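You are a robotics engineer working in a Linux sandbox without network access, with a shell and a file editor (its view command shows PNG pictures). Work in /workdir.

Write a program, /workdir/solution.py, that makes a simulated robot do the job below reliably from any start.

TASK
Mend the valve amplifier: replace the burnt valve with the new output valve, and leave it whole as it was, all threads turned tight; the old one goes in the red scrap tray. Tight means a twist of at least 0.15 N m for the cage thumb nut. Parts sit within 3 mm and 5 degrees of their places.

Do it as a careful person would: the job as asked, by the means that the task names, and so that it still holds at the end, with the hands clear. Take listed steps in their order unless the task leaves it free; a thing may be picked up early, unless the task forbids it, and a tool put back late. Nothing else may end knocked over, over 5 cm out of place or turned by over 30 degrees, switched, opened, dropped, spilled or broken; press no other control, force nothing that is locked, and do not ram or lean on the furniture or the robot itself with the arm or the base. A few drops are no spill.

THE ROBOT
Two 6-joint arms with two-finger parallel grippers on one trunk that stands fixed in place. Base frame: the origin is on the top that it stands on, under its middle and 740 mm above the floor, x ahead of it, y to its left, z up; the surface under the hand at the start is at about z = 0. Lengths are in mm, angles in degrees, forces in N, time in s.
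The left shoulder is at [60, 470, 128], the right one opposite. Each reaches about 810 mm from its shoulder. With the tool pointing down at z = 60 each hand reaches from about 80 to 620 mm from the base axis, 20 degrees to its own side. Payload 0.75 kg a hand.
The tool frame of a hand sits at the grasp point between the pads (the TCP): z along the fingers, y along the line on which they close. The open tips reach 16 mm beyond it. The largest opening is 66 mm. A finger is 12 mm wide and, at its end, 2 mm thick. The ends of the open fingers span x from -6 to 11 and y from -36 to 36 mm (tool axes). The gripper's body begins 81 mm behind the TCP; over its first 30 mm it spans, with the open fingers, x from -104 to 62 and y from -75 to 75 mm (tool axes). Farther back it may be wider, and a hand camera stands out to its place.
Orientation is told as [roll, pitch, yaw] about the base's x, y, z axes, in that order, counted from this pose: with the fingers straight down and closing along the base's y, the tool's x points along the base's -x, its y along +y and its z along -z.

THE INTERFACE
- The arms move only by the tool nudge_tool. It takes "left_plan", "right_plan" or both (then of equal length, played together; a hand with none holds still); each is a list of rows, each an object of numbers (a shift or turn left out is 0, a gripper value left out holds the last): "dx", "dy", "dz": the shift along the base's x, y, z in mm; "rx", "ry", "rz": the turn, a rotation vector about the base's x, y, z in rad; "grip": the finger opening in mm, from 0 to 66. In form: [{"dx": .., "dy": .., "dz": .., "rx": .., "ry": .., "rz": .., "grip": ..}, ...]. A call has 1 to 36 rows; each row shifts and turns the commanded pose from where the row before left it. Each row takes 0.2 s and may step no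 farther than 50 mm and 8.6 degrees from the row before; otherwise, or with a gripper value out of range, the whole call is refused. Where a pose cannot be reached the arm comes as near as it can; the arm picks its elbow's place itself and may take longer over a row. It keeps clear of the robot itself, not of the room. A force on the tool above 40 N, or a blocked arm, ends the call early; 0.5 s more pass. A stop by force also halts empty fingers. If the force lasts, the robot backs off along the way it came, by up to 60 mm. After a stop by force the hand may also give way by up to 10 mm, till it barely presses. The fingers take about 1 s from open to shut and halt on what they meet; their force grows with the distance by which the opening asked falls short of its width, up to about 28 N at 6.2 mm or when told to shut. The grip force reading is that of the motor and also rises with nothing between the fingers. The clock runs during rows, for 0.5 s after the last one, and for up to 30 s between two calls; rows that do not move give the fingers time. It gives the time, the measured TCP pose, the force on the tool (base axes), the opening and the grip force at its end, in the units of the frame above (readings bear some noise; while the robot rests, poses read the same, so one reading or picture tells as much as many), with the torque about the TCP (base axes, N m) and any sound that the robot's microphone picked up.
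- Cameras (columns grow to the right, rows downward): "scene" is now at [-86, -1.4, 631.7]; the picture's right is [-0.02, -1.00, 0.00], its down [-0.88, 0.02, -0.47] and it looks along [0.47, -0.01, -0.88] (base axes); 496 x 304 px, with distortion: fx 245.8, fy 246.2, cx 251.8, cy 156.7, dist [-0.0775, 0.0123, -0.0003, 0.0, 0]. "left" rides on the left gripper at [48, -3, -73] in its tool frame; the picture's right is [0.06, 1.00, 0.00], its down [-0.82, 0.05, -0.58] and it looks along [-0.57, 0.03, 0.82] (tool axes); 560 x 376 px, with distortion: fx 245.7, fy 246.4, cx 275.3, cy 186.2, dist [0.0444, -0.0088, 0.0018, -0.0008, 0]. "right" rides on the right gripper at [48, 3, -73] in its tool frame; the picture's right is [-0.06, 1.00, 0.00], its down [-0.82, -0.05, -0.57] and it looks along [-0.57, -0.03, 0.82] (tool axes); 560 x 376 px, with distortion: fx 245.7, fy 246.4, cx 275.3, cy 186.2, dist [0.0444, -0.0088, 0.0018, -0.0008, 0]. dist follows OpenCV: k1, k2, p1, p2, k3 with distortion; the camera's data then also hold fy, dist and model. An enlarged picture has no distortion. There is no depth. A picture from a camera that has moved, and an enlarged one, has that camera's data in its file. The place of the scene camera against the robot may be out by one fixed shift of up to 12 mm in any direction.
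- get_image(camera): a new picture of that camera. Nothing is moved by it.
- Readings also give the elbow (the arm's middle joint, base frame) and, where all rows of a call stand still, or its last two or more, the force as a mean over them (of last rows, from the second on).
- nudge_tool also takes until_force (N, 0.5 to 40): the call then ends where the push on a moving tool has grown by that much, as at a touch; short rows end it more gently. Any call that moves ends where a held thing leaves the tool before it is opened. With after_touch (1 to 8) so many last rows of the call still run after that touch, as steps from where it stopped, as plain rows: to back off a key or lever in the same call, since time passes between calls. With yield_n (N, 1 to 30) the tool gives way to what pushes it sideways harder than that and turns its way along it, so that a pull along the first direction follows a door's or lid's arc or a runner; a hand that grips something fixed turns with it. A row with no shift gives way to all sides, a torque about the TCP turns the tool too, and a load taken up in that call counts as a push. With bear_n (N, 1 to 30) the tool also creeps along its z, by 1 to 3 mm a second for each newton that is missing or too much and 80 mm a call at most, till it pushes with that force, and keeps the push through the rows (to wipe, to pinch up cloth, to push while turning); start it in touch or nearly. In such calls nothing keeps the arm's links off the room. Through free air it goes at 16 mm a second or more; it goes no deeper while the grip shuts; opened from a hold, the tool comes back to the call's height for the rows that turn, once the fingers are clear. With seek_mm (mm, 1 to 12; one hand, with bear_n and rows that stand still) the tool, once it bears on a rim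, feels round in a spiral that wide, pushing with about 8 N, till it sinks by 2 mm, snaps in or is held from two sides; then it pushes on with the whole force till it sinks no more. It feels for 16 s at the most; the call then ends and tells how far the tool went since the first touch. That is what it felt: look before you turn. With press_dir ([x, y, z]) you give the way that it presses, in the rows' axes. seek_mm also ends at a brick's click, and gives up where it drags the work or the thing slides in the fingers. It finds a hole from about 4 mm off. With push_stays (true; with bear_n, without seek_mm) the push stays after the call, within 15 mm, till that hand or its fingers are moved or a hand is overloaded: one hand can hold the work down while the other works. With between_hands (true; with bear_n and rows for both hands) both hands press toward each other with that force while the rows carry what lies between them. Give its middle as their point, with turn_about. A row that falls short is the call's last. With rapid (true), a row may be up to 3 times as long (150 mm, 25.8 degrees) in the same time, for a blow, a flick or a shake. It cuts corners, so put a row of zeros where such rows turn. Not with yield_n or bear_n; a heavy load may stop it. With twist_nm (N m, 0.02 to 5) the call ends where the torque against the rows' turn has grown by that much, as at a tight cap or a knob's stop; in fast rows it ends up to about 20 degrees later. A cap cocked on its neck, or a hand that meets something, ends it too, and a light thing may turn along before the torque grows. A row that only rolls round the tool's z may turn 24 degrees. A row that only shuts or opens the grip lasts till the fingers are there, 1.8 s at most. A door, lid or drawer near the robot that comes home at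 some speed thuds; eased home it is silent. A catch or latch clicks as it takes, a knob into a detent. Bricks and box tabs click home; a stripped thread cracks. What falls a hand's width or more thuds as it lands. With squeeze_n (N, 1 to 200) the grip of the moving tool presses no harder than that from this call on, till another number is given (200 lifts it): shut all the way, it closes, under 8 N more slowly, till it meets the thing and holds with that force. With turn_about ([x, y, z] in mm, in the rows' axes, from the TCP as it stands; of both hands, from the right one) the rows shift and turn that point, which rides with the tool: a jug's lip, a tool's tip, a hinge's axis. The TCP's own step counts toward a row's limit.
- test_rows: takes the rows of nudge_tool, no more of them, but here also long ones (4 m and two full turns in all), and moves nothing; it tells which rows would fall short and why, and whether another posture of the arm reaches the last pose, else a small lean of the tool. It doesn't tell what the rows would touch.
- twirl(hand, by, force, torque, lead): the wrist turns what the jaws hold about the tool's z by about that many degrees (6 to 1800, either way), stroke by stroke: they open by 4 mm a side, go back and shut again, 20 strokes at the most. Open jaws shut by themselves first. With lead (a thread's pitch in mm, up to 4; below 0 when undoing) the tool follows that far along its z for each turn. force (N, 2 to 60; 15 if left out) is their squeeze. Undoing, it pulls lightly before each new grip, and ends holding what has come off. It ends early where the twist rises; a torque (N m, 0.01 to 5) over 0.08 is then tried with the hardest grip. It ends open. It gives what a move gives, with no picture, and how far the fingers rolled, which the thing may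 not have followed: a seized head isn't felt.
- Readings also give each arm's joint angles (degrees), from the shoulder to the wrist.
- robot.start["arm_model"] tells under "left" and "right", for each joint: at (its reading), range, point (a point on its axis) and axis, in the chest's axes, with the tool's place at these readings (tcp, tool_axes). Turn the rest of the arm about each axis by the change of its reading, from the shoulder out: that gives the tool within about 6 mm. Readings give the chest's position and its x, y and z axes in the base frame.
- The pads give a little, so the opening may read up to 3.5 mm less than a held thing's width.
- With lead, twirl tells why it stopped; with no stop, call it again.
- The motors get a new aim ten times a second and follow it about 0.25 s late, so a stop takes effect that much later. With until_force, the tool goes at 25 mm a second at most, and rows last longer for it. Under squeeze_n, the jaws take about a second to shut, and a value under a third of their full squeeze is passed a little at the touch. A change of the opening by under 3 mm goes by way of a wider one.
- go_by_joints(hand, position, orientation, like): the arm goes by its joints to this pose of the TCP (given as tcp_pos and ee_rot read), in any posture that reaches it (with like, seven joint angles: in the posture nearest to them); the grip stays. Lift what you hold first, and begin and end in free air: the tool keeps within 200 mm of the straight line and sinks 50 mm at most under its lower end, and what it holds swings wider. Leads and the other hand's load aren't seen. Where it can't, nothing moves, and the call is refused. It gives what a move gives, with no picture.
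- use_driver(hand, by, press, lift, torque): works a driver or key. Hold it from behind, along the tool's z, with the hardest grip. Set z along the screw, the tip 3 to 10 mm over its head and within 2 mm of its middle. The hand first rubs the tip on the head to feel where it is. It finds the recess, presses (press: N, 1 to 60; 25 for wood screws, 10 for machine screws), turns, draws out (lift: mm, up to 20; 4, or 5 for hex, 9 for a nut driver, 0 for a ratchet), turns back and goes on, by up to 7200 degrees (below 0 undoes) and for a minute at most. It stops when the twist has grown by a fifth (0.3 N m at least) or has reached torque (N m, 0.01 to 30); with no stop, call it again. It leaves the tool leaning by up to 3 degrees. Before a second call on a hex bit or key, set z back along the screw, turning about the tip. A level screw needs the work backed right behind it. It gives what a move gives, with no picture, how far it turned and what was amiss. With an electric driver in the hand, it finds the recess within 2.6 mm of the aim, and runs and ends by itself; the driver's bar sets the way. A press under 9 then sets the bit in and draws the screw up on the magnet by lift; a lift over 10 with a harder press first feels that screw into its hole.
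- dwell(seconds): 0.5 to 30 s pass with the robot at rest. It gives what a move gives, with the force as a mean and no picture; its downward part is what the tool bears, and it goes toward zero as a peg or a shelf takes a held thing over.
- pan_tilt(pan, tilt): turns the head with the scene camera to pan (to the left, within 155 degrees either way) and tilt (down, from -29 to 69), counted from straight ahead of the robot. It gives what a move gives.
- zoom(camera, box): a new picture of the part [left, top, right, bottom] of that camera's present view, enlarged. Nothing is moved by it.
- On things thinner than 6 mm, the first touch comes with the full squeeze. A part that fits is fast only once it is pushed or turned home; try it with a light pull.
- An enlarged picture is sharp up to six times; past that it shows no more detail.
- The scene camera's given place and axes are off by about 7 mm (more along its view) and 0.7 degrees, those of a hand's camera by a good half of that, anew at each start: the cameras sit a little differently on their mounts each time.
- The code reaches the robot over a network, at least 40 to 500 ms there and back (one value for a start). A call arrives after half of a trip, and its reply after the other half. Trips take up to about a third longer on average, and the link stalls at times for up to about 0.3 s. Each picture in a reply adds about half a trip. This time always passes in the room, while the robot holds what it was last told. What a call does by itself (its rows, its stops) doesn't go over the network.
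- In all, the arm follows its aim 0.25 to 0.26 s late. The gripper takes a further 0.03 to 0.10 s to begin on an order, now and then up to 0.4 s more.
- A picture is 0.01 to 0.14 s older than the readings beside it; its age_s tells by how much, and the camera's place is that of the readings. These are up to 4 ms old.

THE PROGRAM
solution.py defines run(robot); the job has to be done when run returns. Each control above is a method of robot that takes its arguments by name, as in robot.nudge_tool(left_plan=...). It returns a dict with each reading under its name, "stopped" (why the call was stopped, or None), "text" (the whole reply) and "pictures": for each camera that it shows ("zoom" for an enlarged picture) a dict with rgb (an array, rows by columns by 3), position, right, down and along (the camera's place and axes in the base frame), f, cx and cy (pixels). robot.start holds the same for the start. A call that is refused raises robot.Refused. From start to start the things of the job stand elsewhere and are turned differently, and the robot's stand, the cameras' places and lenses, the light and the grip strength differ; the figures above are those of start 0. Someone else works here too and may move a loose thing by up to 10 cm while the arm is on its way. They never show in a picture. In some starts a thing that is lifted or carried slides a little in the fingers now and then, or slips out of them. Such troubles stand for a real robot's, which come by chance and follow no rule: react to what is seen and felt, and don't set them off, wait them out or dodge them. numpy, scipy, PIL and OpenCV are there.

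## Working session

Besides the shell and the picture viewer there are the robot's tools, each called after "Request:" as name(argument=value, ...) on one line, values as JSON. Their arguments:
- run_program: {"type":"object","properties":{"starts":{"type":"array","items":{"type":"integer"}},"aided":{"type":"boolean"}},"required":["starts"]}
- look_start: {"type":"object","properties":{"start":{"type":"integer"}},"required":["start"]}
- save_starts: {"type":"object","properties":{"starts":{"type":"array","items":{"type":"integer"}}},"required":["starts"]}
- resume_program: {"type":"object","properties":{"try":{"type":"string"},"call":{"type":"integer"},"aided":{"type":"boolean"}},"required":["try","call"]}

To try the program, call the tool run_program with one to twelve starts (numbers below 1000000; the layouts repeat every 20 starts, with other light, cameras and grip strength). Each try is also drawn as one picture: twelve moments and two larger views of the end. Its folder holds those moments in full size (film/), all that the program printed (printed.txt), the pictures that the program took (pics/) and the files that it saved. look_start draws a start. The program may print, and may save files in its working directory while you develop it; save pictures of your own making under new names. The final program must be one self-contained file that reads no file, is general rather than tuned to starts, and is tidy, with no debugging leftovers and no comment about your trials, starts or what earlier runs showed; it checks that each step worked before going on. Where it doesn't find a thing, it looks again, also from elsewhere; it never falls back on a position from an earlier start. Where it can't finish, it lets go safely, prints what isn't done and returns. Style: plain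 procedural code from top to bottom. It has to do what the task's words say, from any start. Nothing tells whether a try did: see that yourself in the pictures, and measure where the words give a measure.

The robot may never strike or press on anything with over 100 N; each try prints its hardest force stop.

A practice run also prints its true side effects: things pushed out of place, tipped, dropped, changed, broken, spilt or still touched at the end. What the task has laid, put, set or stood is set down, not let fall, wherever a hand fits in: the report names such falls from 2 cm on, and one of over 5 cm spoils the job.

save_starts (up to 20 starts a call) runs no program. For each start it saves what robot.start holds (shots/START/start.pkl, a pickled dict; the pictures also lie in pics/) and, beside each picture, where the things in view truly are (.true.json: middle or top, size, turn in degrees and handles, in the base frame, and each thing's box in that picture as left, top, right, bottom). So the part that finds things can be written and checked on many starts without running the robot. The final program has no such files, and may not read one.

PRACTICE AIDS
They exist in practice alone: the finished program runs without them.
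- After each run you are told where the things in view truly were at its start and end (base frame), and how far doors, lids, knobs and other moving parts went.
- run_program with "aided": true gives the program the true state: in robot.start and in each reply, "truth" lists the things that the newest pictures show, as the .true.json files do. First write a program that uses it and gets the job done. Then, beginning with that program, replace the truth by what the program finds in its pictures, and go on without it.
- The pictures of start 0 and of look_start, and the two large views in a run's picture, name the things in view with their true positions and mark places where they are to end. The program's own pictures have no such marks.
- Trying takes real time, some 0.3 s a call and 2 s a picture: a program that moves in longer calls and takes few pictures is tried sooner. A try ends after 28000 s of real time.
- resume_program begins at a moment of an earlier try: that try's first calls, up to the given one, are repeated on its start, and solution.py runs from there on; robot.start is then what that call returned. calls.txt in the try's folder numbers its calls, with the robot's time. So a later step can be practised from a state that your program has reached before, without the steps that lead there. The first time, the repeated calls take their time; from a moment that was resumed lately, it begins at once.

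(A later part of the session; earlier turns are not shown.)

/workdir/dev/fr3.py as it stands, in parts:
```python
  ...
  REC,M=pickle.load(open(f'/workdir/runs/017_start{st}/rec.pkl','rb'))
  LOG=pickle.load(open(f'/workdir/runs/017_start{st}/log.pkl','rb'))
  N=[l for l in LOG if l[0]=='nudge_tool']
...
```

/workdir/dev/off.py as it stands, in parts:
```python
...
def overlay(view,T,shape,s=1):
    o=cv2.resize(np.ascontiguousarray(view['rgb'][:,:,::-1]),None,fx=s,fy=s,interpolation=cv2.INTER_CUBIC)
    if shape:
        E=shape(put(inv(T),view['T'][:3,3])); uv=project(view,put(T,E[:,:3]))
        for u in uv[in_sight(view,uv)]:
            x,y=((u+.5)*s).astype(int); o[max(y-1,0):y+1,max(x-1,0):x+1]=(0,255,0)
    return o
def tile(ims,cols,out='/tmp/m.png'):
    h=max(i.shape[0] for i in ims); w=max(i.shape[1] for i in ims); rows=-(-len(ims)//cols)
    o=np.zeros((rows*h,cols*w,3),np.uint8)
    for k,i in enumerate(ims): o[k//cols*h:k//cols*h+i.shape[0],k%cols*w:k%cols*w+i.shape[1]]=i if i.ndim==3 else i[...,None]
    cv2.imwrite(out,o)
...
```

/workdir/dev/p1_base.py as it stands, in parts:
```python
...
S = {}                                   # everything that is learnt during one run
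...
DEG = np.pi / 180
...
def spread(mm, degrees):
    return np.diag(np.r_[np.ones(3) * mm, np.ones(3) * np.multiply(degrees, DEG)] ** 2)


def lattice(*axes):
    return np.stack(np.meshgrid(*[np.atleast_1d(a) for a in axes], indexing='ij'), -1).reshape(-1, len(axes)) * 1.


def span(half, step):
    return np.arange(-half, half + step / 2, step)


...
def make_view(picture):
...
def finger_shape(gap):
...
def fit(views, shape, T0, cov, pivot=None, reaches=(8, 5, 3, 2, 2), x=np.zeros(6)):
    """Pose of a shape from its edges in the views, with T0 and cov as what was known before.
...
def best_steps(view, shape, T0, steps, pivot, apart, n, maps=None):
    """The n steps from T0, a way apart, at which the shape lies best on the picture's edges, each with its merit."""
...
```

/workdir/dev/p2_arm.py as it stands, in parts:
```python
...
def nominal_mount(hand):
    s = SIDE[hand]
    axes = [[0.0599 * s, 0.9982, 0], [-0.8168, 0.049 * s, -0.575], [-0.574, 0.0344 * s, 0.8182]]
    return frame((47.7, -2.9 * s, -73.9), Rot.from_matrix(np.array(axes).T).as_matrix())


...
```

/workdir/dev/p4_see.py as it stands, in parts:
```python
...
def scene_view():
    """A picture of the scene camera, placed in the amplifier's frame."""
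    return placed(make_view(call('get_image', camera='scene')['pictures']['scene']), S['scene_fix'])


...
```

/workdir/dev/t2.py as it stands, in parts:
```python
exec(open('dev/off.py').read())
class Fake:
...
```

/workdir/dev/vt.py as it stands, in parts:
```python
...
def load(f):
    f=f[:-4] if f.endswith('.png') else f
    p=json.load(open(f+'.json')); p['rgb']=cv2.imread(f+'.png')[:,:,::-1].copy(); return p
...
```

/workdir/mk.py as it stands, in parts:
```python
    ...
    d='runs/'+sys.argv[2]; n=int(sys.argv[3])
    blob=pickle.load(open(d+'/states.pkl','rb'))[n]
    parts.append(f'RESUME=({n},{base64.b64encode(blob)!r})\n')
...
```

```bash
cd /workdir; for f in e7 e8 e9 e10; do echo "#### $f"; cat dev/$f.py; done; grep -l . runs/01[0-4]*/dbg.txt; wc -l runs/01[0-4]*/dbg.txt
```

```text
#### e7
def nuts(): return [(t['centre'],t['yaw'],t['tilt']) for t in truth('cage thumb nut')]
def body():
    c=np.array(truth('burnt valve')[0]['centre'])*[1,1,0]; S['amp']=frame(c+[4,-5,0])
    call('pan_tilt',pan=0,tilt=62)
    move('right',upright([0,-330,280],0))
    h='left'; s=1
    move(h,upright([0,230*s,260],-60*s)); calibrate_camera(h)
    move(h,upright([20,130*s,260],-90*s)); take_bearing(h,[look(h)],True); show(h)
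    move(h,upright([0,122*s,180],-90*s),grip=30); take_bearing(h,[look(h)]); show(h)
    G=upright([0,123*s,112],-90*s)
    move(h,G); take_bearing(h,[look(h)]); show(h)
    dbg(settle(h,G)); take_bearing(h,[look(h)]); show(h)
    play(h,rows([0,0,-29],6)+rest(2)); take_bearing(h,[look(h)]); show(h)
    play(h,roll(h,-22)+rest(1)); show(h)
    for i in range(22):
        stroke=rest(1,0)+roll(h,44)+rest(1)+rest(1,30)+roll(h,-44)+rest(1)
        play(h,stroke*3); show(h); dbg(i,nuts())
        if i%4==3: take_bearing(h,[look(h)]); play(h,rows([0,0,1.5]))
    look(h); scene_zoom([0,122,70])
#### e8
def nuts(): return [(t['centre'],t['yaw'],t['tilt']) for t in truth('cage thumb nut')]
def zoom_at(h,P,half):
    v=placed(dict(S[h]['lens'],T=S[h]['mount']),tool(h)); u=project(v,P)
    return look(h,(u[0]-half,u[1]-half*.67,u[0]+half,u[1]+half*.67))
def body():
    h='left'
    play(h,roll(h,21.5)+rest(1)); v=look(h); S[h]['lens']={k:v[k] for k in('f','c','dist')}; take_bearing(h,[v]); show(h)
    zoom_at(h,[0,122,80],70)
    play(h,rows([0,0,25])+rest(1)); S['nuts_on']={-1}
    G=upright([0,122,113],-90)
    dbg(settle(h,G,0.6)); take_bearing(h,[look(h)]); show(h); zoom_at(h,[0,122,80],60)
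    play(h,rows([0,0,-25],6)+rest(2)); show(h)
    play(h,rest(1,0)+rest(1)); show(h); dbg(nuts()); zoom_at(h,[0,122,80],70)
    play(h,rows([0,0,12],4)+rest(2)); show(h,'pull'); dbg(nuts())
    play(h,rows([0,0,18],4)+rest(2)); show(h,'pull'); dbg(nuts()); take_bearing(h,[look(h)]); zoom_at(h,[0,122,85],80)
    zoom_at(h,[0,122,62],46); scene_zoom([0,122,70])
    G=upright([0,122,105],-90)
    dbg(settle(h,G,0.6)); take_bearing(h,[look(h)]); show(h); dbg(nuts())
    for i in range(12):
        play(h,rows([0,0,-2],2)+rest(2)); show(h); dbg(nuts())
    play(h,roll(h,-22)+rest(1)); show(h); dbg(nuts())
    play(h,rest(1,30)+roll(h,44)+rest(1)); show(h); dbg(nuts())
    for i in range(3):
        stroke=rest(1,0)+roll(h,-44)+rest(1)+rest(1,30)+roll(h,44)+rest(1)
        play(h,stroke*3); show(h); dbg(i,nuts())
    look(h); scene_zoom([0,122,70])
#### e9
def go(h,T,grip=None,bear=True):
    move(h,T,grip=grip)
    if bear: take_bearing(h,[look(h)])
    show(h)
def body():
    c=np.array(truth('burnt valve')[0]['centre'])*[1,1,0]; S['amp']=frame(c+[4,-5,0]); S['c']=c
    call('pan_tilt',pan=0,tilt=62)
    play_both({h:rows(step_to(h,upright([20,300*s,290],-60*s)))+rest() for h,s in SIDE.items()})
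    scene_zoom([40,0,70],80); scene_zoom([-117,-231,43]); scene_zoom([93,-275,20],50)
    for h,s in SIDE.items():
        calibrate_camera(h)
        move(h,upright([20,140*s,250],-90*s)); take_bearing(h,[look(h)],True); show(h)
        go(h,upright([0,122*s,180],-90*s),30)
        G=upright([0,122*s,112],-90*s)
        go(h,G)
        dbg(settle(h,G)); take_bearing(h,[look(h)]); show(h)
        play(h,rows([0,0,-27],6)+rest(2)); show(h)
    h='left'
    play(h,rest(1,0)+rest(1)); show(h)
    for i in range(5):
        play(h,roll(h,-2)+rest(2)); show(h,'tighten'); dbg(tr('cage thumb nut'))
    play(h,roll(h,-12)+rest(2)); show(h,'tighten'); dbg(tr('cage thumb nut'))
    play_both({'left':rest(1,30),'right':rest(1)+roll('right',-22)})
    for i in range(16):
        plans={}
        for h,s in SIDE.items():
            G=upright([0,122.5*s,83+i*0.36],yaw_of(tool(h)))
            plans[h]=rows(step_to(h,G)*0.4)+(rest(1,0)+roll(h,44)+rest(1)+rest(1,29)+roll(h,-44)+rest(1))*3
        play_both(plans); show('left'); show('right'); dbg(i,tr('cage thumb nut'))
        if i==4:
            for h in SIDE: take_bearing(h,[look(h)])
    todo=set(SIDE)
    for i in range(8):
        play_both({h:rest(1,0)+roll(h,44)+rest(1) for h in todo}); z={h:tool(h)[2,3] for h in todo}
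        play_both({h:rows([0,0,12],4)+rest(2) for h in todo})
        for h in list(todo):
            show(h,'pull')
            if tool(h)[2,3]>z[h]+2: todo.discard(h)
        dbg(tr('cage thumb nut'))
        if not todo: break
        play_both({h:rows([0,0,-12],4)+rest(1,29)+roll(h,-44)+rest(1) for h in todo})
    S['nuts_on']=set()
    for h,s in SIDE.items():
        go(h,upright([0,126*s,125],-90*s)); zoom_at(h,put(tool(h),[0,0,8]),60)
        P=np.array([-10,205,0.] if s>0 else [-95,-130,0.])
        go(h,upright(P+[0,0,125],-90*s)); go(h,upright(P+[0,0,45],-90*s))
        r=play(h,rows([0,0,-30],3),until_force=6); show(h,'touch'); dbg(tr('cage thumb nut'))
        play(h,rest(1,40)+rest(1)); show(h,'open'); play(h,rows([0,0,50],10)+rest()); take_bearing(h,[look(h)]); zoom_at(h,P+[0,0,15],60); dbg(tr('cage thumb nut'))
        go(h,upright(P+[0,0,190],-90*s),66)
    go('right',upright([0,-300,250],90)); scene_zoom([-10,205,10]); scene_zoom([-95,-130,10])
    h='left'
    go(h,upright([0,100,220],-90)); G=upright([0,0,185],-90); go(h,G); settle(h,G); take_bearing(h,[look(h)]); show(h)
    play(h,rows([0,0,-38],6)+rest(2)); take_bearing(h,[look(h)]); show(h)
    play(h,rest(1,0)+rest(1)); show(h,'shut'); dbg(tr('valve cage')); look(h)
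    for dz in (8,4,4,6,10,20,30,30):
        play(h,rows([0,0,dz],6)+rest(1)); show(h,'lift'); dbg(tr('valve cage'))
        if dz in(10,30): look(h)
    scene_zoom([0,0,150],80)
    S['cage_on']=False
    P=np.array([90,330,0.])
    move(h,upright(P+[0,0,250],-90),20); show(h); dbg(tr('valve cage'))
    move(h,upright(P+[0,0,110],-90),20); show(h); dbg(tr('valve cage')); look(h)
    r=play(h,rows([0,0,-40],3),until_force=8); show(h,'touch'); dbg(tr('valve cage'))
    play(h,rest(1,66)+rest(1)); show(h,'open'); play(h,rows([0,0,45],10)+rest()); look(h); dbg(tr('valve cage'))
    play(h,rows([0,0,80],20)+rest()); look(h)
    scene_zoom([0,0,80],42); scene_zoom([40,0,70],80); scene_zoom(P+[0,0,50],80)
#### e10
def tz(h,tag):
    r=S['now']; dbg(tag,h,'t',r['time'],'Tz',r[h+'_ft_torque'][2],'q6',r[h+'_joint angles'][6],'gap',gap(h),tool(h)[:3,3],[t[1] for t in tr('cage thumb nut')])
def body():
    h='left'
    play(h,rest(1,30)+roll(h,18)); tz(h,'open')
    for th in (0.05,0.1): play(h,roll(h,-16,2),twist_nm=th); tz(h,f'free {th}'); play(h,roll(h,-72-yaw_of(tool(h))))
    for y,z in ((122,82),(119,82),(119,77),(122,77),(119,86)):
        play(h,rest(1,30)); 
        for k in range(2): play(h,rows(step_to(h,upright([0,y,z],-78)))+rest(1,0)+rest(1,30))
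        play(h,rest(1,0)); tz(h,f'--- grip {y} {z}')
        for i in range(3): play(h,roll(h,-7,3.5)); tz(h,'cw')
    for th in (0.15,0.25,0.4):
        play(h,rest(1,30)+rows(step_to(h,upright([0,120,78],-76)))+rest(1,0)); tz(h,'regrip')
        play(h,roll(h,-28,2),twist_nm=th); tz(h,f'twist {th}')
runs/010_start0/dbg.txt
runs/011_start0/dbg.txt
runs/012_start0/dbg.txt
runs/013_start0/dbg.txt
runs/014_start0/dbg.txt
  139 runs/010_start0/dbg.txt
   62 runs/011_start0/dbg.txt
   51 runs/012_start0/dbg.txt
  163 runs/013_start0/dbg.txt
   51 runs/014_start0/dbg.txt
  466 total
```

```bash
cd /workdir; cut -c1-200 runs/011_start0/dbg.txt | tail -44; cut -c1-200 runs/012_start0/dbg.txt | tail -34; cut -c1-170 runs/014_start0/dbg.txt
```

```text
[19] 2 [([252.0, 172.0, 69.0], -63.0, 0), ([252.0, -72.0, 68.0], -90.0, 0)]
[20]  left t 56.90 [ -0.2  124.9   80.38] tilt [0.53 0.12] yaw -111.2 F [-0.4, 0.2, 0.8] T [0.07, 0.08, 0.09] gap 30.60 gf 0.00 q6 -56.70
[20] 3 [([252.0, 172.0, 69.0], 68.0, 0), ([252.0, -72.0, 68.0], -90.0, 0)]
[21] bearing left score 0.55 n 114 x [-0.47 -0.18 -0.03] [-0.03  0.03 -0.02]
[23]  left t 66.30 [  0.1  125.39  80.8 ] tilt [0.68 0.16] yaw -111.2 F [-1.1, 0.7, -0.9] T [-0.1, -0.03, 0.15] gap 30.50 gf 0.10 q6 -56.80
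[23] 4 [([252.0, 172.0, 69.0], -164.0, 0), ([252.0, -72.0, 68.0], -90.0, 0)]
[24]  left t 74.10 [ -0.55 124.99  81.14] tilt [0.62 0.27] yaw -111.6 F [-2.5, 1.4, 0.2] T [0.03, -0.06, 0.08] gap 30.40 gf 0.10 q6 -57.30
[24] 5 [([252.0, 172.0, 70.0], -36.0, 0), ([252.0, -72.0, 68.0], -90.0, 0)]
[25]  left t 81.80 [  0.1  124.78  81.31] tilt [0.55 0.12] yaw -111.0 F [1.2, -1.2, 0.7] T [0.03, 0.09, 0.14] gap 30.40 gf 0.10 q6 -56.70
[25] 6 [([252.0, 172.0, 70.0], 93.0, 0), ([252.0, -72.0, 68.0], -90.0, 0)]
[26]  left t 89.30 [ -0.11 125.39  81.31] tilt [0.71 0.25] yaw -111.3 F [-1.0, 0.6, -0.3] T [-0.1, -0.01, 0.08] gap 30.30 gf 0.00 q6 -56.90
[26] 7 [([252.0, 172.0, 70.0], -143.0, 0), ([252.0, -72.0, 68.0], -90.0, 0)]
[27] bearing left score 0.53 n 113 x [-0.09  0.03  0.07] [-0.05  0.03 -0.04]
[29]  left t 98.80 [  0.53 125.45  81.67] tilt [0.72 0.14] yaw -111.2 F [-1.1, 1.1, -0.6] T [-0.11, -0.04, 0.05] gap 30.40 gf 0.10 q6 -56.90
[29] 8 [([252.0, 172.0, 71.0], -12.0, 0), ([252.0, -72.0, 68.0], -90.0, 0)]
[30]  left t 106.70 [ -0.3  125.03  81.78] tilt [0.76 0.23] yaw -111.3 F [0.0, -0.7, 0.8] T [0.11, 0.01, 0.03] gap 30.40 gf 0.10 q6 -57.00
[30] 9 [([252.0, 172.0, 71.0], 119.0, 0), ([252.0, -72.0, 68.0], -90.0, 0)]
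[31]  left t 114.60 [  0.24 125.12  81.99] tilt [0.72 0.14] yaw -111.2 F [1.1, -0.8, 0.9] T [-0.05, 0.03, 0.07] gap 30.40 gf 0.20 q6 -56.90
[31] 10 [([252.0, 172.0, 71.0], -111.0, 0), ([252.0, -72.0, 68.0], -90.0, 0)]
[32]  left t 122.40 [  0.54 124.49  82.17] tilt [0.57 0.01] yaw -110.9 F [2.2, -3.4, 0.9] T [0.07, 0.07, 0.08] gap 30.20 gf 0.10 q6 -56.60
[32] 11 [([252.0, 172.0, 72.0], 16.0, 0), ([252.0, -72.0, 68.0], -90.0, 0)]
[33] bearing left score 0.49 n 116 x [-0.03  0.13  0.08] [-0.01  0.01  0.  ]
[35]  left t 132.40 [  0.56 125.44  83.11] tilt [0.72 0.14] yaw -111.2 F [0.1, -1.0, -0.2] T [0.01, 0.03, 0.1] gap 30.80 gf 0.00 q6 -56.90
[35] 12 [([252.0, 172.0, 72.0], 148.0, 0), ([252.0, -72.0, 68.0], -90.0, 0)]
[36]  left t 140.20 [  0.83 125.35  83.5 ] tilt [0.71 0.15] yaw -111.3 F [0.3, -2.3, 1.0] T [0.11, 0.01, 0.05] gap 30.80 gf 0.00 q6 -57.00
[36] 13 [([252.0, 172.0, 73.0], -80.0, 0), ([252.0, -72.0, 68.0], -90.0, 0)]
[37]  left t 147.80 [ -0.02 124.7   83.76] tilt [0.56 0.31] yaw -111.5 F [-0.3, -1.3, 0.6] T [0.06, -0.02, 0.06] gap 30.50 gf 0.10 q6 -57.30
[37] 14 [([252.0, 172.0, 73.0], 46.0, 0), ([252.0, -72.0, 68.0], -90.0, 0)]
[38]  left t 155.80 [ -0.11 125.42  84.01] tilt [0.74 0.24] yaw -111.4 F [-0.3, -1.0, 0.4] T [0.08, 0.02, 0.02] gap 30.60 gf 0.00 q6 -57.10
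[38] 15 [([252.0, 172.0, 73.0], 174.0, 0), ([252.0, -72.0, 68.0], -90.0, 0)]
[39] bearing left score 0.56 n 117 x [-0.13  0.03 -0.02] [-0.03  0.01 -0.03]
[41]  left t 165.30 [  0.68 125.98  84.33] tilt [1.   0.24] yaw -111.3 F [-0.4, 0.0, -0.3] T [0.02, 0.02, 0.12] gap 30.60 gf 0.10 q6 -57.00
[41] 16 [([252.0, 172.0, 74.0], -55.0, 0), ([252.0, -72.0, 68.0], -90.0, 0)]
[42]  left t 173.00 [  0.4  124.95  84.77] tilt [0.68 0.26] yaw -111.5 F [-1.5, 0.9, 0.4] T [0.03, -0.09, 0.04] gap 30.60 gf 0.00 q6 -57.20
[42] 17 [([252.0, 172.0, 74.0], 76.0, 0), ([252.0, -72.0, 68.0], -90.0, 0)]
[43]  left t 180.90 [  0.32 124.95  84.98] tilt [0.68 0.26] yaw -111.4 F [-0.4, -0.2, -1.0] T [-0.03, -0.08, 0.06] gap 30.60 gf 0.00 q6 -57.20
[43] 18 [([252.0, 172.0, 74.0], -151.0, 0), ([252.0, -72.0, 68.0], -90.0, 0)]
[44]  left t 188.60 [  0.7  125.28  84.95] tilt [0.78 0.23] yaw -111.3 F [-0.4, 0.6, 0.5] T [-0.08, 0.01, 0.13] gap 30.60 gf 0.00 q6 -57.00
[44] 19 [([252.0, 172.0, 74.0], -15.0, 0), ([252.0, -72.0, 68.0], -90.0, 0)]
[45] bearing left score 0.53 n 117 x [-0.03  0.06  0.07] [-0.02  0.01 -0.  ]
[47]  left t 198.10 [  0.52 125.05  85.72] tilt [0.74 0.35] yaw -111.4 F [0.0, -2.5, -0.5] T [0.07, -0.01, 0.05] gap 30.60 gf 0.10 q6 -57.30
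[47] 20 [([252.0, 172.0, 74.0], 119.0, 0), ([252.0, -72.0, 68.0], -90.0, 0)]
[48]  left t 205.60 [  0.91 125.5   85.92] tilt [0.91 0.27] yaw -111.5 F [0.8, -1.1, -0.3] T [0.04, -0.04, 0.07] gap 30.20 gf 0.10 q6 -57.30
[48] 21 [([252.0, 172.0, 74.0], -110.0, 0), ([252.0, -72.0, 68.0], -90.0, 0)]
[74]  left t 245.10 [ -0.14 122.09 102.91] tilt [-0.09 -0.02] yaw -89.9 F [0.4, -1.3, 1.4] T [0.08, 0.0, 0.02] gap 22.10 gf 28.60 q6 -35.60
[74] [([252.0, 173.0, 89.0], -110.0, 0), ([252.0, -72.0, 68.0], -90.0, 0)]
[75]  left t 246.50 [ -0.52 122.26 100.62] tilt [-0.09 -0.03] yaw -90.0 F [0.5, -1.2, 2.4] T [0.09, 0.03, 0.0] gap 22.10 gf 28.50 q6 -35.60
[75] [([252.0, 173.0, 87.0], -110.0, 0), ([252.0, -72.0, 68.0], -90.0, 0)]
[76]  left t 248.10 [  0.08 121.88  98.69] tilt [ 0.02 -0.03] yaw -90.0 F [-0.4, 0.1, 1.5] T [0.12, 0.01, -0.02] gap 22.10 gf 28.90 q6 -35.60
[76] [([252.0, 172.0, 85.0], -110.0, 0), ([252.0, -72.0, 68.0], -90.0, 0)]
[77]  left t 249.70 [ -0.4  121.94  96.91] tilt [-0.08 -0.03] yaw -89.9 F [1.1, -0.4, 3.2] T [0.09, 0.02, -0.03] gap 22.10 gf 27.80 q6 -35.60
[77] [([252.0, 173.0, 83.0], -110.0, 0), ([252.0, -72.0, 68.0], -90.0, 0)]
[78]  left t 251.30 [ -0.28 122.16  94.38] tilt [ 0.03 -0.05] yaw -89.9 F [0.6, -1.6, 3.3] T [0.09, 0.03, -0.06] gap 22.10 gf 27.40 q6 -35.60
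[78] [([252.0, 173.0, 81.0], -110.0, 0), ([252.0, -72.0, 68.0], -90.0, 0)]
[79]  left t 252.80 [ -0.18 122.21  93.07] tilt [-0.06 -0.06] yaw -89.9 F [0.2, -1.6, 2.1] T [0.07, 0.07, 0.02] gap 22.10 gf 27.60 q6 -35.60
[79] [([252.0, 173.0, 79.0], -110.0, 0), ([252.0, -72.0, 68.0], -90.0, 0)]
[80]  left t 254.40 [ -0.37 122.08  90.77] tilt [-0.06 -0.06] yaw -89.9 F [0.0, -1.4, 2.6] T [0.09, 0.06, 0.02] gap 22.10 gf 27.90 q6 -35.60
[80] [([252.0, 173.0, 77.0], -110.0, 0), ([252.0, -72.0, 68.0], -90.0, 0)]
[81]  left t 255.90 [  0.04 122.11  89.05] tilt [-0.16 -0.07] yaw -90.0 F [1.0, -1.0, 2.5] T [0.07, 0.01, -0.01] gap 22.10 gf 28.20 q6 -35.60
[81] [([252.0, 172.0, 75.0], -109.0, 1), ([252.0, -72.0, 68.0], -90.0, 0)]
[82]  left t 257.40 [  0.21 121.42  87.56] tilt [-0.25 -0.07] yaw -89.9 F [0.0, -1.2, 6.4] T [0.14, 0.13, -0.02] gap 22.10 gf 27.90 q6 -35.60
[82] [([252.0, 172.0, 74.0], -109.0, 0), ([252.0, -72.0, 68.0], -90.0, 0)]
[83]  left t 258.90 [  0.21 121.42  87.56] tilt [-0.25 -0.07] yaw -89.8 F [0.8, -0.5, 10.1] T [0.13, 0.33, -0.03] gap 22.10 gf 28.20 q6 -35.60
[83] [([252.0, 172.0, 74.0], -109.0, 0), ([252.0, -72.0, 68.0], -90.0, 0)]
[84]  left t 260.40 [  0.17 121.39  87.56] tilt [-0.26 -0.06] yaw -89.8 F [-0.1, 0.4, 12.7] T [0.16, 0.36, -0.05] gap 22.10 gf 27.60 q6 -35.60
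[84] [([252.0, 172.0, 74.0], -108.0, 0), ([252.0, -72.0, 68.0], -90.0, 0)]
[85]  left t 261.90 [  0.19 121.41  87.56] tilt [-0.36 -0.16] yaw -89.9 F [-0.1, 1.9, 15.4] T [0.16, 0.33, -0.05] gap 22.10 gf 28.40 q6 -35.60
[85] [([252.0, 172.0, 73.0], -108.0, 0), ([252.0, -72.0, 68.0], -90.0, 0)]
[86]  left t 263.20 [  0.32 121.53  87.4 ] tilt [-0.66 -0.31] yaw -111.8 F [-2.2, 0.7, 15.0] T [0.23, 0.26, 0.11] gap 22.10 gf 28.20 q6 -57.60
[86] [([252.0, 172.0, 73.0], -130.0, 0), ([252.0, -72.0, 68.0], -90.0, 0)]
[87]  left t 265.10 [ -0.84 122.62  79.14] tilt [-0.01  0.13] yaw -68.3 F [0.5, 0.4, 1.2] T [-0.05, 0.0, -0.07] gap 30.60 gf 0.00 q6 -14.00
[87] [([252.0, 172.0, 73.0], -130.0, 0), ([252.0, -72.0, 68.0], -90.0, 0)]
[88]  left t 273.20 [ -0.39 123.93  78.41] tilt [0.26 0.33] yaw -67.8 F [-0.5, 2.4, 0.7] T [-0.1, -0.02, -0.07] gap 29.40 gf 0.00 q6 -13.70
[88] 0 [([252.0, 172.0, 73.0], 103.0, 0), ([252.0, -72.0, 68.0], -90.0, 0)]
[89]  left t 280.90 [ -0.22 123.24  77.52] tilt [0.09 0.15] yaw -68.1 F [-0.8, -0.1, 0.5] T [-0.05, -0.08, -0.08] gap 29.60 gf 0.00 q6 -14.00
[89] 1 [([252.0, 172.0, 73.0], -23.0, 0), ([252.0, -72.0, 68.0], -90.0, 0)]
[90]  left t 289.20 [ -0.26 124.19  77.42] tilt [0.38 0.26] yaw -68.1 F [0.8, 0.2, 0.4] T [0.01, -0.03, -0.1] gap 30.50 gf 0.00 q6 -14.00
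[90] 2 [([252.0, 172.0, 72.0], -151.0, 0), ([252.0, -72.0, 68.0], -90.0, 0)]
[37] free 20 left t 58.10 Tz -0.06 q6 -15.60 gap 29.80 [ -0.84 123.03  82.74] [-90.0, -90.0]
[39] free -6 left t 61.80 Tz 0.11 q6 -20.60 gap 29.80 [ -0.46 123.14  82.62] [-90.0, -90.0]
[41] free -6 left t 65.80 Tz 0.04 q6 -26.80 gap 29.80 [ -0.97 122.89  82.44] [-90.0, -90.0]
[43] free 6 left t 69.50 Tz -0.06 q6 -21.60 gap 29.80 [ -1.04 122.61  82.25] [-90.0, -90.0]
[45] free 6 left t 73.30 Tz -0.08 q6 -15.60 gap 29.80 [ -1.24 122.6   81.96] [-90.0, -90.0]
[47] shut left t 77.20 Tz -0.09 q6 -15.50 gap 22.70 [ -0.52 123.01  82.15] [-90.0, -90.0]
[49] cw left t 80.80 Tz 0.16 q6 -18.50 gap 22.70 [ -0.55 123.05  82.12] [-93.0, -90.0]
[51] cw left t 84.80 Tz 0.15 q6 -22.30 gap 22.70 [ -0.45 123.04  82.11] [-97.0, -90.0]
[53] cw left t 88.80 Tz 0.16 q6 -26.40 gap 22.70 [ -0.35 123.05  82.11] [-101.0, -90.0]
[55] cw left t 92.70 Tz 0.18 q6 -30.20 gap 22.50 [ -0.22 123.11  82.23] [-104.0, -90.0]
[57] cw left t 96.60 Tz 0.14 q6 -34.70 gap 22.40 [ -0.07 123.62  81.81] [-104.0, -90.0]
[59] cw left t 100.60 Tz 0.15 q6 -38.30 gap 22.40 [  0.02 123.42  81.81] [-106.0, -90.0]
[61] cw left t 104.50 Tz 0.18 q6 -42.60 gap 22.40 [  0.16 123.58  81.83] [-108.0, -90.0]
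[63] cw left t 108.30 Tz 0.21 q6 -46.10 gap 22.40 [  0.18 123.39  81.8 ] [-110.0, -90.0]
[65] cw left t 112.30 Tz 0.18 q6 -50.50 gap 22.40 [  0.42 123.4   81.72] [-113.0, -90.0]
[67] cw left t 116.20 Tz 0.22 q6 -53.90 gap 22.30 [  0.61 123.8   81.9 ] [-114.0, -90.0]
[69] regrip left t 121.40 Tz -0.08 q6 -15.50 gap 22.70 [ -0.75 123.5   81.94] [-114.0, -90.0]
[70]    >> nudge_tool stopped in row 8 (left hand): the torque grew by the amount asked; the commanded pose is now the measured one | STOPPED stopped in row 8 (left hand)
[71] twist .2 left t 127.00 Tz -0.16 q6 -26.10 gap 22.60 [ -0.34 123.38  81.95] [-114.0, -90.0]
[74] regrip left t 132.80 Tz -0.10 q6 -15.30 gap 22.50 [ -0.29 122.67  81.78] [-114.0, -90.0]
[76] cw left t 136.30 Tz 0.16 q6 -16.40 gap 22.50 [ -0.19 122.69  81.77] [-115.0, -90.0]
[78] cw left t 139.80 Tz 0.20 q6 -18.30 gap 22.50 [ -0.31 122.99  81.77] [-115.0, -90.0]
[80] cw left t 143.50 Tz 0.16 q6 -21.00 gap 22.50 [ -0.12 122.81  81.77] [-115.0, -90.0]
[82] cw left t 147.30 Tz 0.15 q6 -22.90 gap 22.40 [ -0.06 122.56  81.8 ] [-115.0, -90.0]
[84] cw left t 151.00 Tz 0.15 q6 -24.90 gap 22.40 [  0.03 122.67  81.8 ] [-115.0, -90.0]
[86] cw left t 154.80 Tz 0.14 q6 -26.90 gap 22.40 [  0.01 122.57  81.8 ] [-116.0, -90.0]
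[88] ccw left t 158.50 Tz -0.16 q6 -25.50 gap 22.40 [ -0.03 122.54  81.74] [-115.0, -90.0]
[90] ccw left t 162.20 Tz -0.18 q6 -23.60 gap 22.40 [ -0.02 122.44  81.74] [-114.0, -90.0]
[92] ccw left t 165.90 Tz -0.14 q6 -21.60 gap 22.40 [ -0.16 122.4   81.75] [-112.0, -90.0]
[94] shut right t 170.60 Tz 0.09 q6 -7.20 gap 22.50 [  -0.43 -122.29   80.95] [-112.0, -90.0]
[96] ccw right t 174.30 Tz -0.09 q6 -8.40 gap 22.50 [  -0.41 -122.33   80.94] [-112.0, -89.0]
[98] ccw right t 177.80 Tz -0.15 q6 -10.10 gap 22.50 [  -0.51 -122.23   80.94] [-112.0, -87.0]
[100] ccw right t 181.30 Tz -0.07 q6 -12.80 gap 22.50 [  -0.43 -122.31   80.93] [-112.0, -85.0]
[102] ccw right t 184.90 Tz -0.13 q6 -14.60 gap 22.50 [  -0.52 -122.31   80.93] [-112.0, -83.0]
[104] ccw right t 188.50 Tz -0.11 q6 -16.40 gap 22.50 [  -0.42 -122.21   80.94] [-112.0, -81.0]
[106] ccw right t 192.20 Tz -0.08 q6 -18.60 gap 22.50 [  -0.42 -122.31   80.93] [-112.0, -79.0]
[108] ccw right t 195.70 Tz -0.10 q6 -20.30 gap 22.50 [  -0.42 -122.31   80.93] [-112.0, -78.0]
[110] ccw right t 199.10 Tz -0.12 q6 -22.40 gap 22.50 [  -0.42 -122.31   80.93] [-112.0, -76.0]
[112] ccw right t 202.70 Tz -0.12 q6 -42.70 gap 22.50 [  -0.18 -122.3    80.96] [-112.0, -55.0]
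[114] cw right t 206.30 Tz 0.12 q6 -39.40 gap 22.50 [  -0.21 -122.33   80.93] [-112.0, -59.0]
[116] cw right t 210.10 Tz 0.08 q6 -35.20 gap 22.50 [  -0.21 -122.34   80.91] [-112.0, -63.0]
[118] cw right t 213.80 Tz 0.12 q6 -31.40 gap 22.50 [  -0.31 -122.32   80.93] [-112.0, -67.0]
[120] cw right t 217.60 Tz 0.13 q6 -27.40 gap 22.50 [  -0.29 -122.3    80.96] [-112.0, -71.0]
[122] cw right t 221.30 Tz 0.09 q6 -23.60 gap 22.50 [  -0.19 -122.3    80.86] [-112.0, -75.0]
[124] cw right t 225.30 Tz 0.15 q6 -19.30 gap 22.50 [  -0.27 -122.34   80.95] [-112.0, -79.0]
[126] cw right t 229.00 Tz 0.11 q6 -15.40 gap 22.50 [  -0.3  -122.29   80.86] [-112.0, -83.0]
[128] cw right t 232.90 Tz 0.15 q6 -11.40 gap 22.50 [  -0.38 -122.31   80.87] [-112.0, -87.0]
[130] cw right t 236.60 Tz 0.12 q6 -7.50 gap 22.50 [  -0.38 -122.31   80.87] [-112.0, -91.0]
[132] cw right t 240.30 Tz 0.16 q6 -3.60 gap 22.50 [  -0.41 -122.23   80.84] [-112.0, -94.0]
[134]    >> twirl stopped: the force on the tool changed by as much as was asked; the commanded pose is now the measured one / fingers rolled: 15.0 / strokes: 1 | STOPPED
[135] twirl right t 278.80 Tz 0.03 q6 28.20 gap 65.90 [ -21.42 -128.33  115.15] [-112.0, -97.0]
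```

```bash
cd /workdir; grep -v bearing runs/015_start0/dbg.txt | cut -c1-190 | awk '{ if (NR%1==0) print }' | sed -e 's/ T \[[^]]*\]//' -e 's/gf [0-9.]* q6.*//' | paste - - | cut -c1-230 | tail -42
```

```text
[35] open left t 53.70 Tz -0.01 q6 -17.50 gap 29.70 [ -0.36 123.07  82.72] [-90.0, -90.0]	[36] free 0.05 left t 57.40 Tz 0.08 q6 -32.30 gap 29.70 [ -0.01 123.67  82.38] [-90.0, -90.0]
[38] free 0.1 left t 62.60 Tz 0.04 q6 -33.50 gap 29.70 [ -0.82 123.25  81.99] [-90.0, -90.0]	[43] --- grip 122 82 left t 70.10 Tz 0.03 q6 -23.20 gap 22.40 [ -0.09 121.51  81.78] [-92.0, -90.0]
[44] cw left t 71.60 Tz 0.27 q6 -29.70 gap 22.40 [ -0.08 121.58  81.81] [-98.0, -90.0]	[45] cw left t 73.10 Tz 0.36 q6 -36.80 gap 22.40 [ -0.1  121.79  81.8 ] [-104.0, -90.0]
[46] cw left t 74.80 Tz 0.37 q6 -43.60 gap 22.40 [ -0.03 122.08  81.69] [-109.0, -90.0]	[50] --- grip 119 82 left t 82.20 Tz -0.12 q6 -23.20 gap 22.70 [  0.33 120.04  81.97] [-109.0, -90.0]
[51] cw left t 83.70 Tz 0.43 q6 -29.20 gap 22.70 [  0.18 119.7   81.99] [-113.0, -90.0]	[52] cw left t 85.30 Tz 0.35 q6 -36.00 gap 22.70 [ -0.13 119.48  81.9 ] [-115.0, -90.0]
[53] cw left t 86.80 Tz 0.30 q6 -43.30 gap 22.60 [ -0.8  118.26  82.03] [-115.0, -90.0]	[57] --- grip 119 77 left t 94.00 Tz 0.02 q6 -23.20 gap 22.50 [  0.58 117.88  78.24] [-115.0, -90.0]
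[58] cw left t 95.50 Tz 0.45 q6 -28.90 gap 22.50 [  0.26 117.94  78.18] [-116.0, -90.0]	[59] cw left t 97.00 Tz 0.47 q6 -36.10 gap 22.40 [ -0.09 118.42  78.08] [-118.0, -90.0]
[60] cw left t 98.60 Tz 0.35 q6 -43.20 gap 22.60 [ -0.38 118.93  77.98] [-118.0, -90.0]	[64] --- grip 122 77 left t 105.90 Tz -0.11 q6 -23.70 gap 22.30 [ -0.08 121.84  74.93] [-118.0, -90.0]
[65] cw left t 107.40 Tz 0.42 q6 -29.20 gap 22.60 [  0.15 122.12  74.95] [-118.0, -90.0]	[66] cw left t 108.90 Tz 0.46 q6 -36.40 gap 22.40 [ -0.12 122.91  74.93] [-119.0, -90.0]
[67] cw left t 110.40 Tz 0.34 q6 -43.40 gap 22.40 [  0.1  122.76  74.86] [-119.0, -90.0]	[71] --- grip 119 86 left t 117.70 Tz 0.10 q6 -23.20 gap 22.60 [  0.39 119.52  85.19] [-119.0, -90.0]
[72] cw left t 119.20 Tz 0.23 q6 -29.20 gap 22.50 [  0.08 119.46  85.28] [-119.0, -90.0]	[73] cw left t 120.80 Tz 0.35 q6 -36.00 gap 22.50 [ -0.14 119.55  85.48] [-120.0, -90.0]
[74] cw left t 122.20 Tz 0.30 q6 -43.40 gap 22.50 [ -0.25 119.29  85.63] [-120.0, -90.0]	[75] regrip left t 124.90 Tz 0.01 q6 -21.40 gap 22.50 [  1.03 116.03  85.4 ] [-120.0, -90.0]
[76]    >> nudge_tool stopped in row 6 (left hand): the torque grew by the amount asked; the commanded pose is now the measured one | STOPPED stopped in row 6 (left hand): the torque grew by	[76] twist 0.15 left t 128.20 Tz 0.01 q
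[77] regrip left t 130.70 Tz -0.07 q6 -21.40 gap 22.70 [  0.96 117.67  82.23] [-120.0, -90.0]	[78]    >> nudge_tool stopped in row 9 (left hand): the torque grew by the amount asked; the commanded pose is now the measured one | ST
[78] twist 0.25 left t 134.90 Tz -0.10 q6 -34.70 gap 22.50 [  0.14 118.    81.88] [-121.0, -90.0]	[79] regrip left t 137.40 Tz -0.07 q6 -21.00 gap 22.70 [  0.63 118.7   81.38] [-121.0, -90.0]
[80] twist 0.4 left t 143.70 Tz 0.35 q6 -48.30 gap 22.40 [ -0.97 117.66  81.1 ] [-122.0, -90.0]	
```

```bash
cd /workdir; grep -v bearing runs/016_start0/dbg.txt | sed -e 's/ T \[[^]]*\]//' -e 's/gf [0-9.]* q6.*//' | cut -c1-150 | tail -64
```

```text
[189] down left t 377.40 [  1.51  -0.05 145.26] tilt [-0.87 -0.33] yaw -90.1 F [2.8, -6.6, 8.2] gap 27.50 
[189]        [([254.0, 48.0, 114.0], -91.0, 2)]
[190]    >> nudge_tool stops so far: 1, the hardest at 47 N | STOPPED None
[190] down left t 378.60 [  1.65  -0.14 145.27] tilt [-1.28 -0.51] yaw -90.0 F [1.7, -4.6, 10.0] gap 27.50 
[190]        [([254.0, 48.0, 114.0], -91.0, 3)]
[191]    >> nudge_tool stops so far: 1, the hardest at 47 N | STOPPED None
[191] down left t 379.70 [  1.88  -0.62 145.27] tilt [-1.59 -0.6 ] yaw -90.1 F [1.8, -3.5, 12.1] gap 27.50 
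[191]        [([254.0, 47.0, 114.0], -91.0, 3)]
[192]    >> nudge_tool stops so far: 1, the hardest at 47 N | STOPPED None
[192] down left t 380.80 [  1.7   -0.74 145.3 ] tilt [-2.1  -0.78] yaw -90.1 F [0.5, -2.3, 16.0] gap 27.50 
[192]        [([254.0, 47.0, 114.0], -91.0, 3)]
[193]    >> nudge_tool stops so far: 1, the hardest at 47 N | STOPPED None
[193] down left t 381.90 [  1.75  -2.06 145.15] tilt [-2.6  -0.95] yaw -90.0 F [-0.2, -1.3, 18.6] gap 27.50 
[193]        [([254.0, 46.0, 114.0], -91.0, 2)]
[194]    >> nudge_tool stops so far: 1, the hardest at 47 N | STOPPED None
[194] down left t 383.10 [  2.1   -3.55 144.99] tilt [-3.21 -1.12] yaw -90.1 F [0.5, -2.4, 22.5] gap 27.50 
[194]        [([254.0, 45.0, 114.0], -90.0, 1)]
[195]    >> nudge_tool stops so far: 1, the hardest at 47 N | STOPPED None
[195] down left t 384.20 [  2.28  -5.49 144.8 ] tilt [-3.92 -1.39] yaw -90.0 F [0.9, -3.7, 24.8] gap 27.80 
[195]        [([254.0, 43.0, 114.0], -90.0, 2)]
[196]    >> nudge_tool stops so far: 1, the hardest at 47 N | STOPPED None
[196] down left t 385.30 [  2.37  -7.21 144.46] tilt [-4.63 -1.66] yaw -90.0 F [0.9, -5.4, 26.7] gap 27.80 
[196]        [([255.0, 42.0, 114.0], -90.0, 3)]
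[199]    >> nudge_tool stops so far: 1, the hardest at 47 N | STOPPED None
[199] up left t 388.40 [  0.31   6.65 135.66] tilt [3.42 1.3 ] yaw -89.7 F [-2.6, 5.7, -2.6] gap 27.70 
[199]        [([252.0, 54.0, 106.0], -89.0, 7)]
[200]    >> nudge_tool stops so far: 1, the hardest at 47 N | STOPPED None
[201]    >> nudge_tool stops so far: 1, the hardest at 47 N | STOPPED None
[201] --- over (0, 0) 12 left t 393.90 [  1.06   0.98 149.35] tilt [ 0.08 -0.46] yaw -77.7 F [2.8, -5.4, 1.2] gap 27.50 
[201]        [([254.0, 46.0, 120.0], -84.0, 10)]
[202]    >> nudge_tool stops so far: 1, the hardest at 47 N | STOPPED None
[202] down left t 395.20 [  1.27   0.84 143.45] tilt [-0.32 -0.54] yaw -77.8 F [3.5, -7.4, 5.3] gap 27.50 
[202]        [([254.0, 45.0, 114.0], -84.0, 10)]
[203]    >> nudge_tool stops so far: 1, the hardest at 47 N | STOPPED None
[203] down left t 396.40 [  1.18   1.04 143.35] tilt [-0.59 -0.69] yaw -77.7 F [1.5, -2.8, 6.0] gap 27.50 
[203]        [([254.0, 45.0, 114.0], -84.0, 10)]
[204]    >> nudge_tool stops so far: 1, the hardest at 47 N | STOPPED None
[204] down left t 397.50 [  1.56  -0.18 143.32] tilt [-1.11 -0.68] yaw -77.7 F [1.8, -5.0, 9.9] gap 27.50 
[204]        [([255.0, 44.0, 114.0], -84.0, 11)]
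[205]    >> nudge_tool stops so far: 1, the hardest at 47 N | STOPPED None
[205] down left t 398.70 [  1.48  -0.29 143.14] tilt [-1.58 -0.87] yaw -77.7 F [2.1, -4.4, 12.7] gap 27.50 
[205]        [([255.0, 44.0, 114.0], -84.0, 11)]
[206]    >> nudge_tool stops so far: 1, the hardest at 47 N | STOPPED None
[206] down left t 399.80 [  1.7   -0.79 142.96] tilt [-1.96 -1.03] yaw -77.6 F [0.9, -2.9, 14.8] gap 27.50 
[206]        [([255.0, 43.0, 113.0], -84.0, 12)]
[207]    >> nudge_tool stops so far: 1, the hardest at 47 N | STOPPED None
[207] down left t 401.00 [  1.73  -1.82 140.29] tilt [-2.33 -1.2 ] yaw -77.7 F [0.3, -2.6, 17.1] gap 27.30 
[207]        [([255.0, 41.0, 111.0], -84.0, 14)]
[208]    >> nudge_tool stops so far: 1, the hardest at 47 N | STOPPED None
[208] down left t 402.10 [  1.57  -1.62 140.2 ] tilt [-2.63 -1.25] yaw -77.6 F [0.6, -2.4, 18.7] gap 27.40 
[208]        [([255.0, 41.0, 111.0], -84.0, 14)]
[209]    >> nudge_tool stops so far: 1, the hardest at 47 N | STOPPED None
[209] down left t 403.20 [  1.6   -2.11 140.23] tilt [-3.02 -1.32] yaw -77.6 F [0.2, -1.8, 23.5] gap 27.40 
[209]        [([255.0, 41.0, 111.0], -84.0, 14)]
[210]    >> nudge_tool stops so far: 1, the hardest at 47 N | STOPPED None
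[210] down left t 404.40 [  1.86  -3.39 140.36] tilt [-3.49 -1.51] yaw -77.6 F [0.0, -1.2, 25.2] gap 27.40 
[210]        [([255.0, 39.0, 111.0], -84.0, 13)]
[213]    >> nudge_tool stops so far: 1, the hardest at 47 N | STOPPED None
[213] up left t 407.70 [  0.91   4.71 139.52] tilt [2.5  0.48] yaw -89.3 F [-2.1, 4.9, -0.5] gap 27.10 
[213]        [([253.0, 46.0, 112.0], -98.0, 21)]
[214]    >> nudge_tool heard: pop / stops so far: 1, the hardest at 47 N | STOPPED None
[215]  left t 409.80 [-11.07  96.06 236.18] tilt [0.93 0.65] yaw -90.8 F [3.2, -7.7, 1.4] gap 27.10 
[218]    >> nudge_tool stops so far: 1, the hardest at 47 N | STOPPED None
[219]  right t 414.70 [  0.16 -61.61 186.51] tilt [-0.49 -0.25] yaw 90.1 F [-3.7, -11.5, -4.6] gap 65.90 
```

```bash
cd /workdir; grep -n "mount\|bearing" runs/018_start1/dbg.txt | head; grep -h mount runs/01[78]*/dbg.txt; cat > /tmp/a.py <<'E'
exec(open('dev/off.py').read())
d='runs/018_start1'
ST=pickle.load(open(d+'/states.pkl','rb')); LOG=pickle.load(open(d+'/log.pkl','rb'))
n=[i for i,l in enumerate(LOG) if l[0]=='get_image' and l[1]['camera']=='left'][0]
S.update(pickle.loads(ST[n]))
hand='left'
view=make_view(LOG[n][2]['pictures']['left']); g=LOG[n][2]['left_finger_gap']
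E, mount = finger_shape(g), nominal_mount(hand)
view['T']=mount
t=time.time()
fits=[fit([view], lambda eye: E, np.eye(4), spread(4, .3), mount[:3, 3], (10, 6, 3, 2, 2), x) for x in lattice(span(7.5, 2.5), span(7.5, 2.5), (-5,0, 5), 0, 0, 0)]
print(time.time()-t)
fits.sort(key=lambda f:-f['score'])
for f in fits[:40:3]: print(f['score'],f['x'][:3],f['x'][3:]/DEG)
t=time.time()
bs=best_steps(view,lambda eye:E,np.eye(4),lattice(span(10,.5),span(10,.5),span(10,1),0,0,0),mount[:3,3],(2,2,3,1,1,1),4)
for m,x in bs:
    f=fit([view], lambda eye: E, np.eye(4), spread(4, .3), mount[:3, 3], (4, 3, 2, 2), x); print(m,x[:3],f['score'],f['x'][:3])
print(time.time()-t)
tile([overlay(view,fits[0]['T'],lambda e:E,2)],1)
E
python3 /tmp/a.py
```

```text
4:[13] mount left 0.66 [  5.26  -4.6  -10.27] [-0.03  0.14  0.13]
5:[15] bearing left score 0.84 n 503 x [-5.96 -9.01 -7.76] [-2.24  1.23 -0.37]
6:[16] mount right 0.90 [-1.13  2.97  5.24] [-0.04  0.18 -0.07]
7:[18] bearing right score 0.74 n 476 x [-4.34 -6.18 -2.35] [-0.83 -0.02 -1.64]
10:[20] bearing left score 0.41 n 244 x [ 1.03 -0.75  1.26] [0.01 0.01 0.02]
[13] mount left 0.93 [-2.25  0.67  1.72] [0.   0.06 0.14]
[16] mount right 0.94 [-2.56 -4.93  0.16] [ 0.02 -0.07 -0.38]
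[13] mount left 0.66 [  5.26  -4.6  -10.27] [-0.03  0.14  0.13]
[16] mount right 0.90 [-1.13  2.97  5.24] [-0.04  0.18 -0.07]
[13] mount left 0.94 [-3.45 -0.3   5.15] [ 0.29  0.02 -0.19]
[16] mount right 0.94 [-1.31 -0.64 -3.43] [0.03 0.12 0.  ]
[13] mount left 0.89 [ 1.38 -0.44 -1.65] [-0.13 -0.06  0.16]
[16] mount right 0.92 [ 3.97  2.76 -5.05] [-0.04 -0.08 -0.18]Traceback (most recent call last):
  File "/tmp/a.py", line 7, in <module>
    view=make_view(LOG[n][2]['pictures']['left']); g=LOG[n][2]['left_finger_gap']
                                                     ~~~~~~~~~^^^^^^^^^^^^^^^^^^^
KeyError: 'left_finger_gap'
```

View /tmp/m.png

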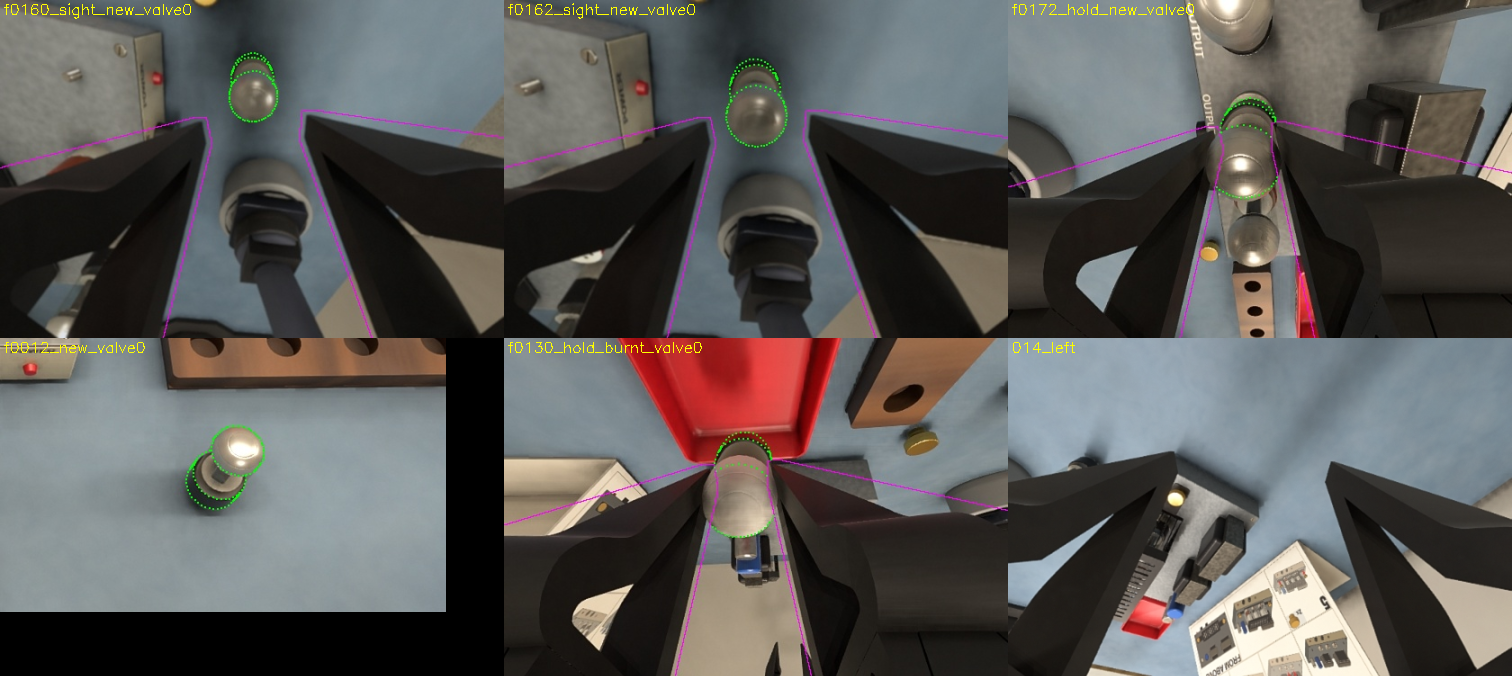

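```bash
cd /workdir; rm /tmp/m.png; sed -i "s/g=LOG\[n\]\[2\]\['left_finger_gap'\]/g=gap('left')/" /tmp/a.py; python3 /tmp/a.py
```

```text
1.4133033752441406
0.9152337190498638 [ 1.75 -1.53 -1.04] [-0.04  0.15  0.31]
0.9125724838428584 [ 1.75 -1.52 -1.04] [-0.04  0.15  0.32]
0.9124772978366895 [ 1.75 -1.52 -1.04] [-0.04  0.15  0.32]
0.9110669509403937 [ 1.75 -1.52 -1.04] [-0.04  0.15  0.32]
0.6566558855377856 [  5.27  -4.57 -10.25] [-0.02  0.14  0.15]
0.6061264379422092 [ 1.07 -2.34  1.21] [0.04 0.13 0.09]
0.5577149881297776 [-1.39  0.4   6.31] [-0.09  0.14 -0.01]
0.5329306074991009 [ 0.17 -0.74  2.59] [-0.12  0.12  0.07]
0.5194843161916517 [ 0.99  4.27 -4.23] [-0.14  0.09  0.05]
0.4987560138176431 [-0.52  5.61 -0.69] [-0.13  0.11  0.02]
0.4975281323068383 [ 0.18  4.97 -2.37] [-0.13  0.11  0.02]
0.49026160165025007 [ 0.11  5.04 -2.17] [-0.14  0.1   0.03]
0.47225722439991497 [ 1.46  3.83 -5.41] [-0.12  0.1   0.04]
0.4482326978415102 [-1.49  6.52  1.68] [-0.15  0.11  0.04]
9.580754419067791 [ 2. -2. -1.] 0.9124476931546867 [ 1.75 -1.52 -1.04]
8.252292791994092 [ 2.5 -2.  -4. ] 0.9124047901753425 [ 1.75 -1.52 -1.04]
8.204447887574526 [ 1.5 -2.   2. ] 0.9121897606397982 [ 1.75 -1.52 -1.04]
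7.835651154009179 [  5.  -5. -10.] 0.6586789548573009 [  5.25  -4.63 -10.31]
0.8462209701538086
```

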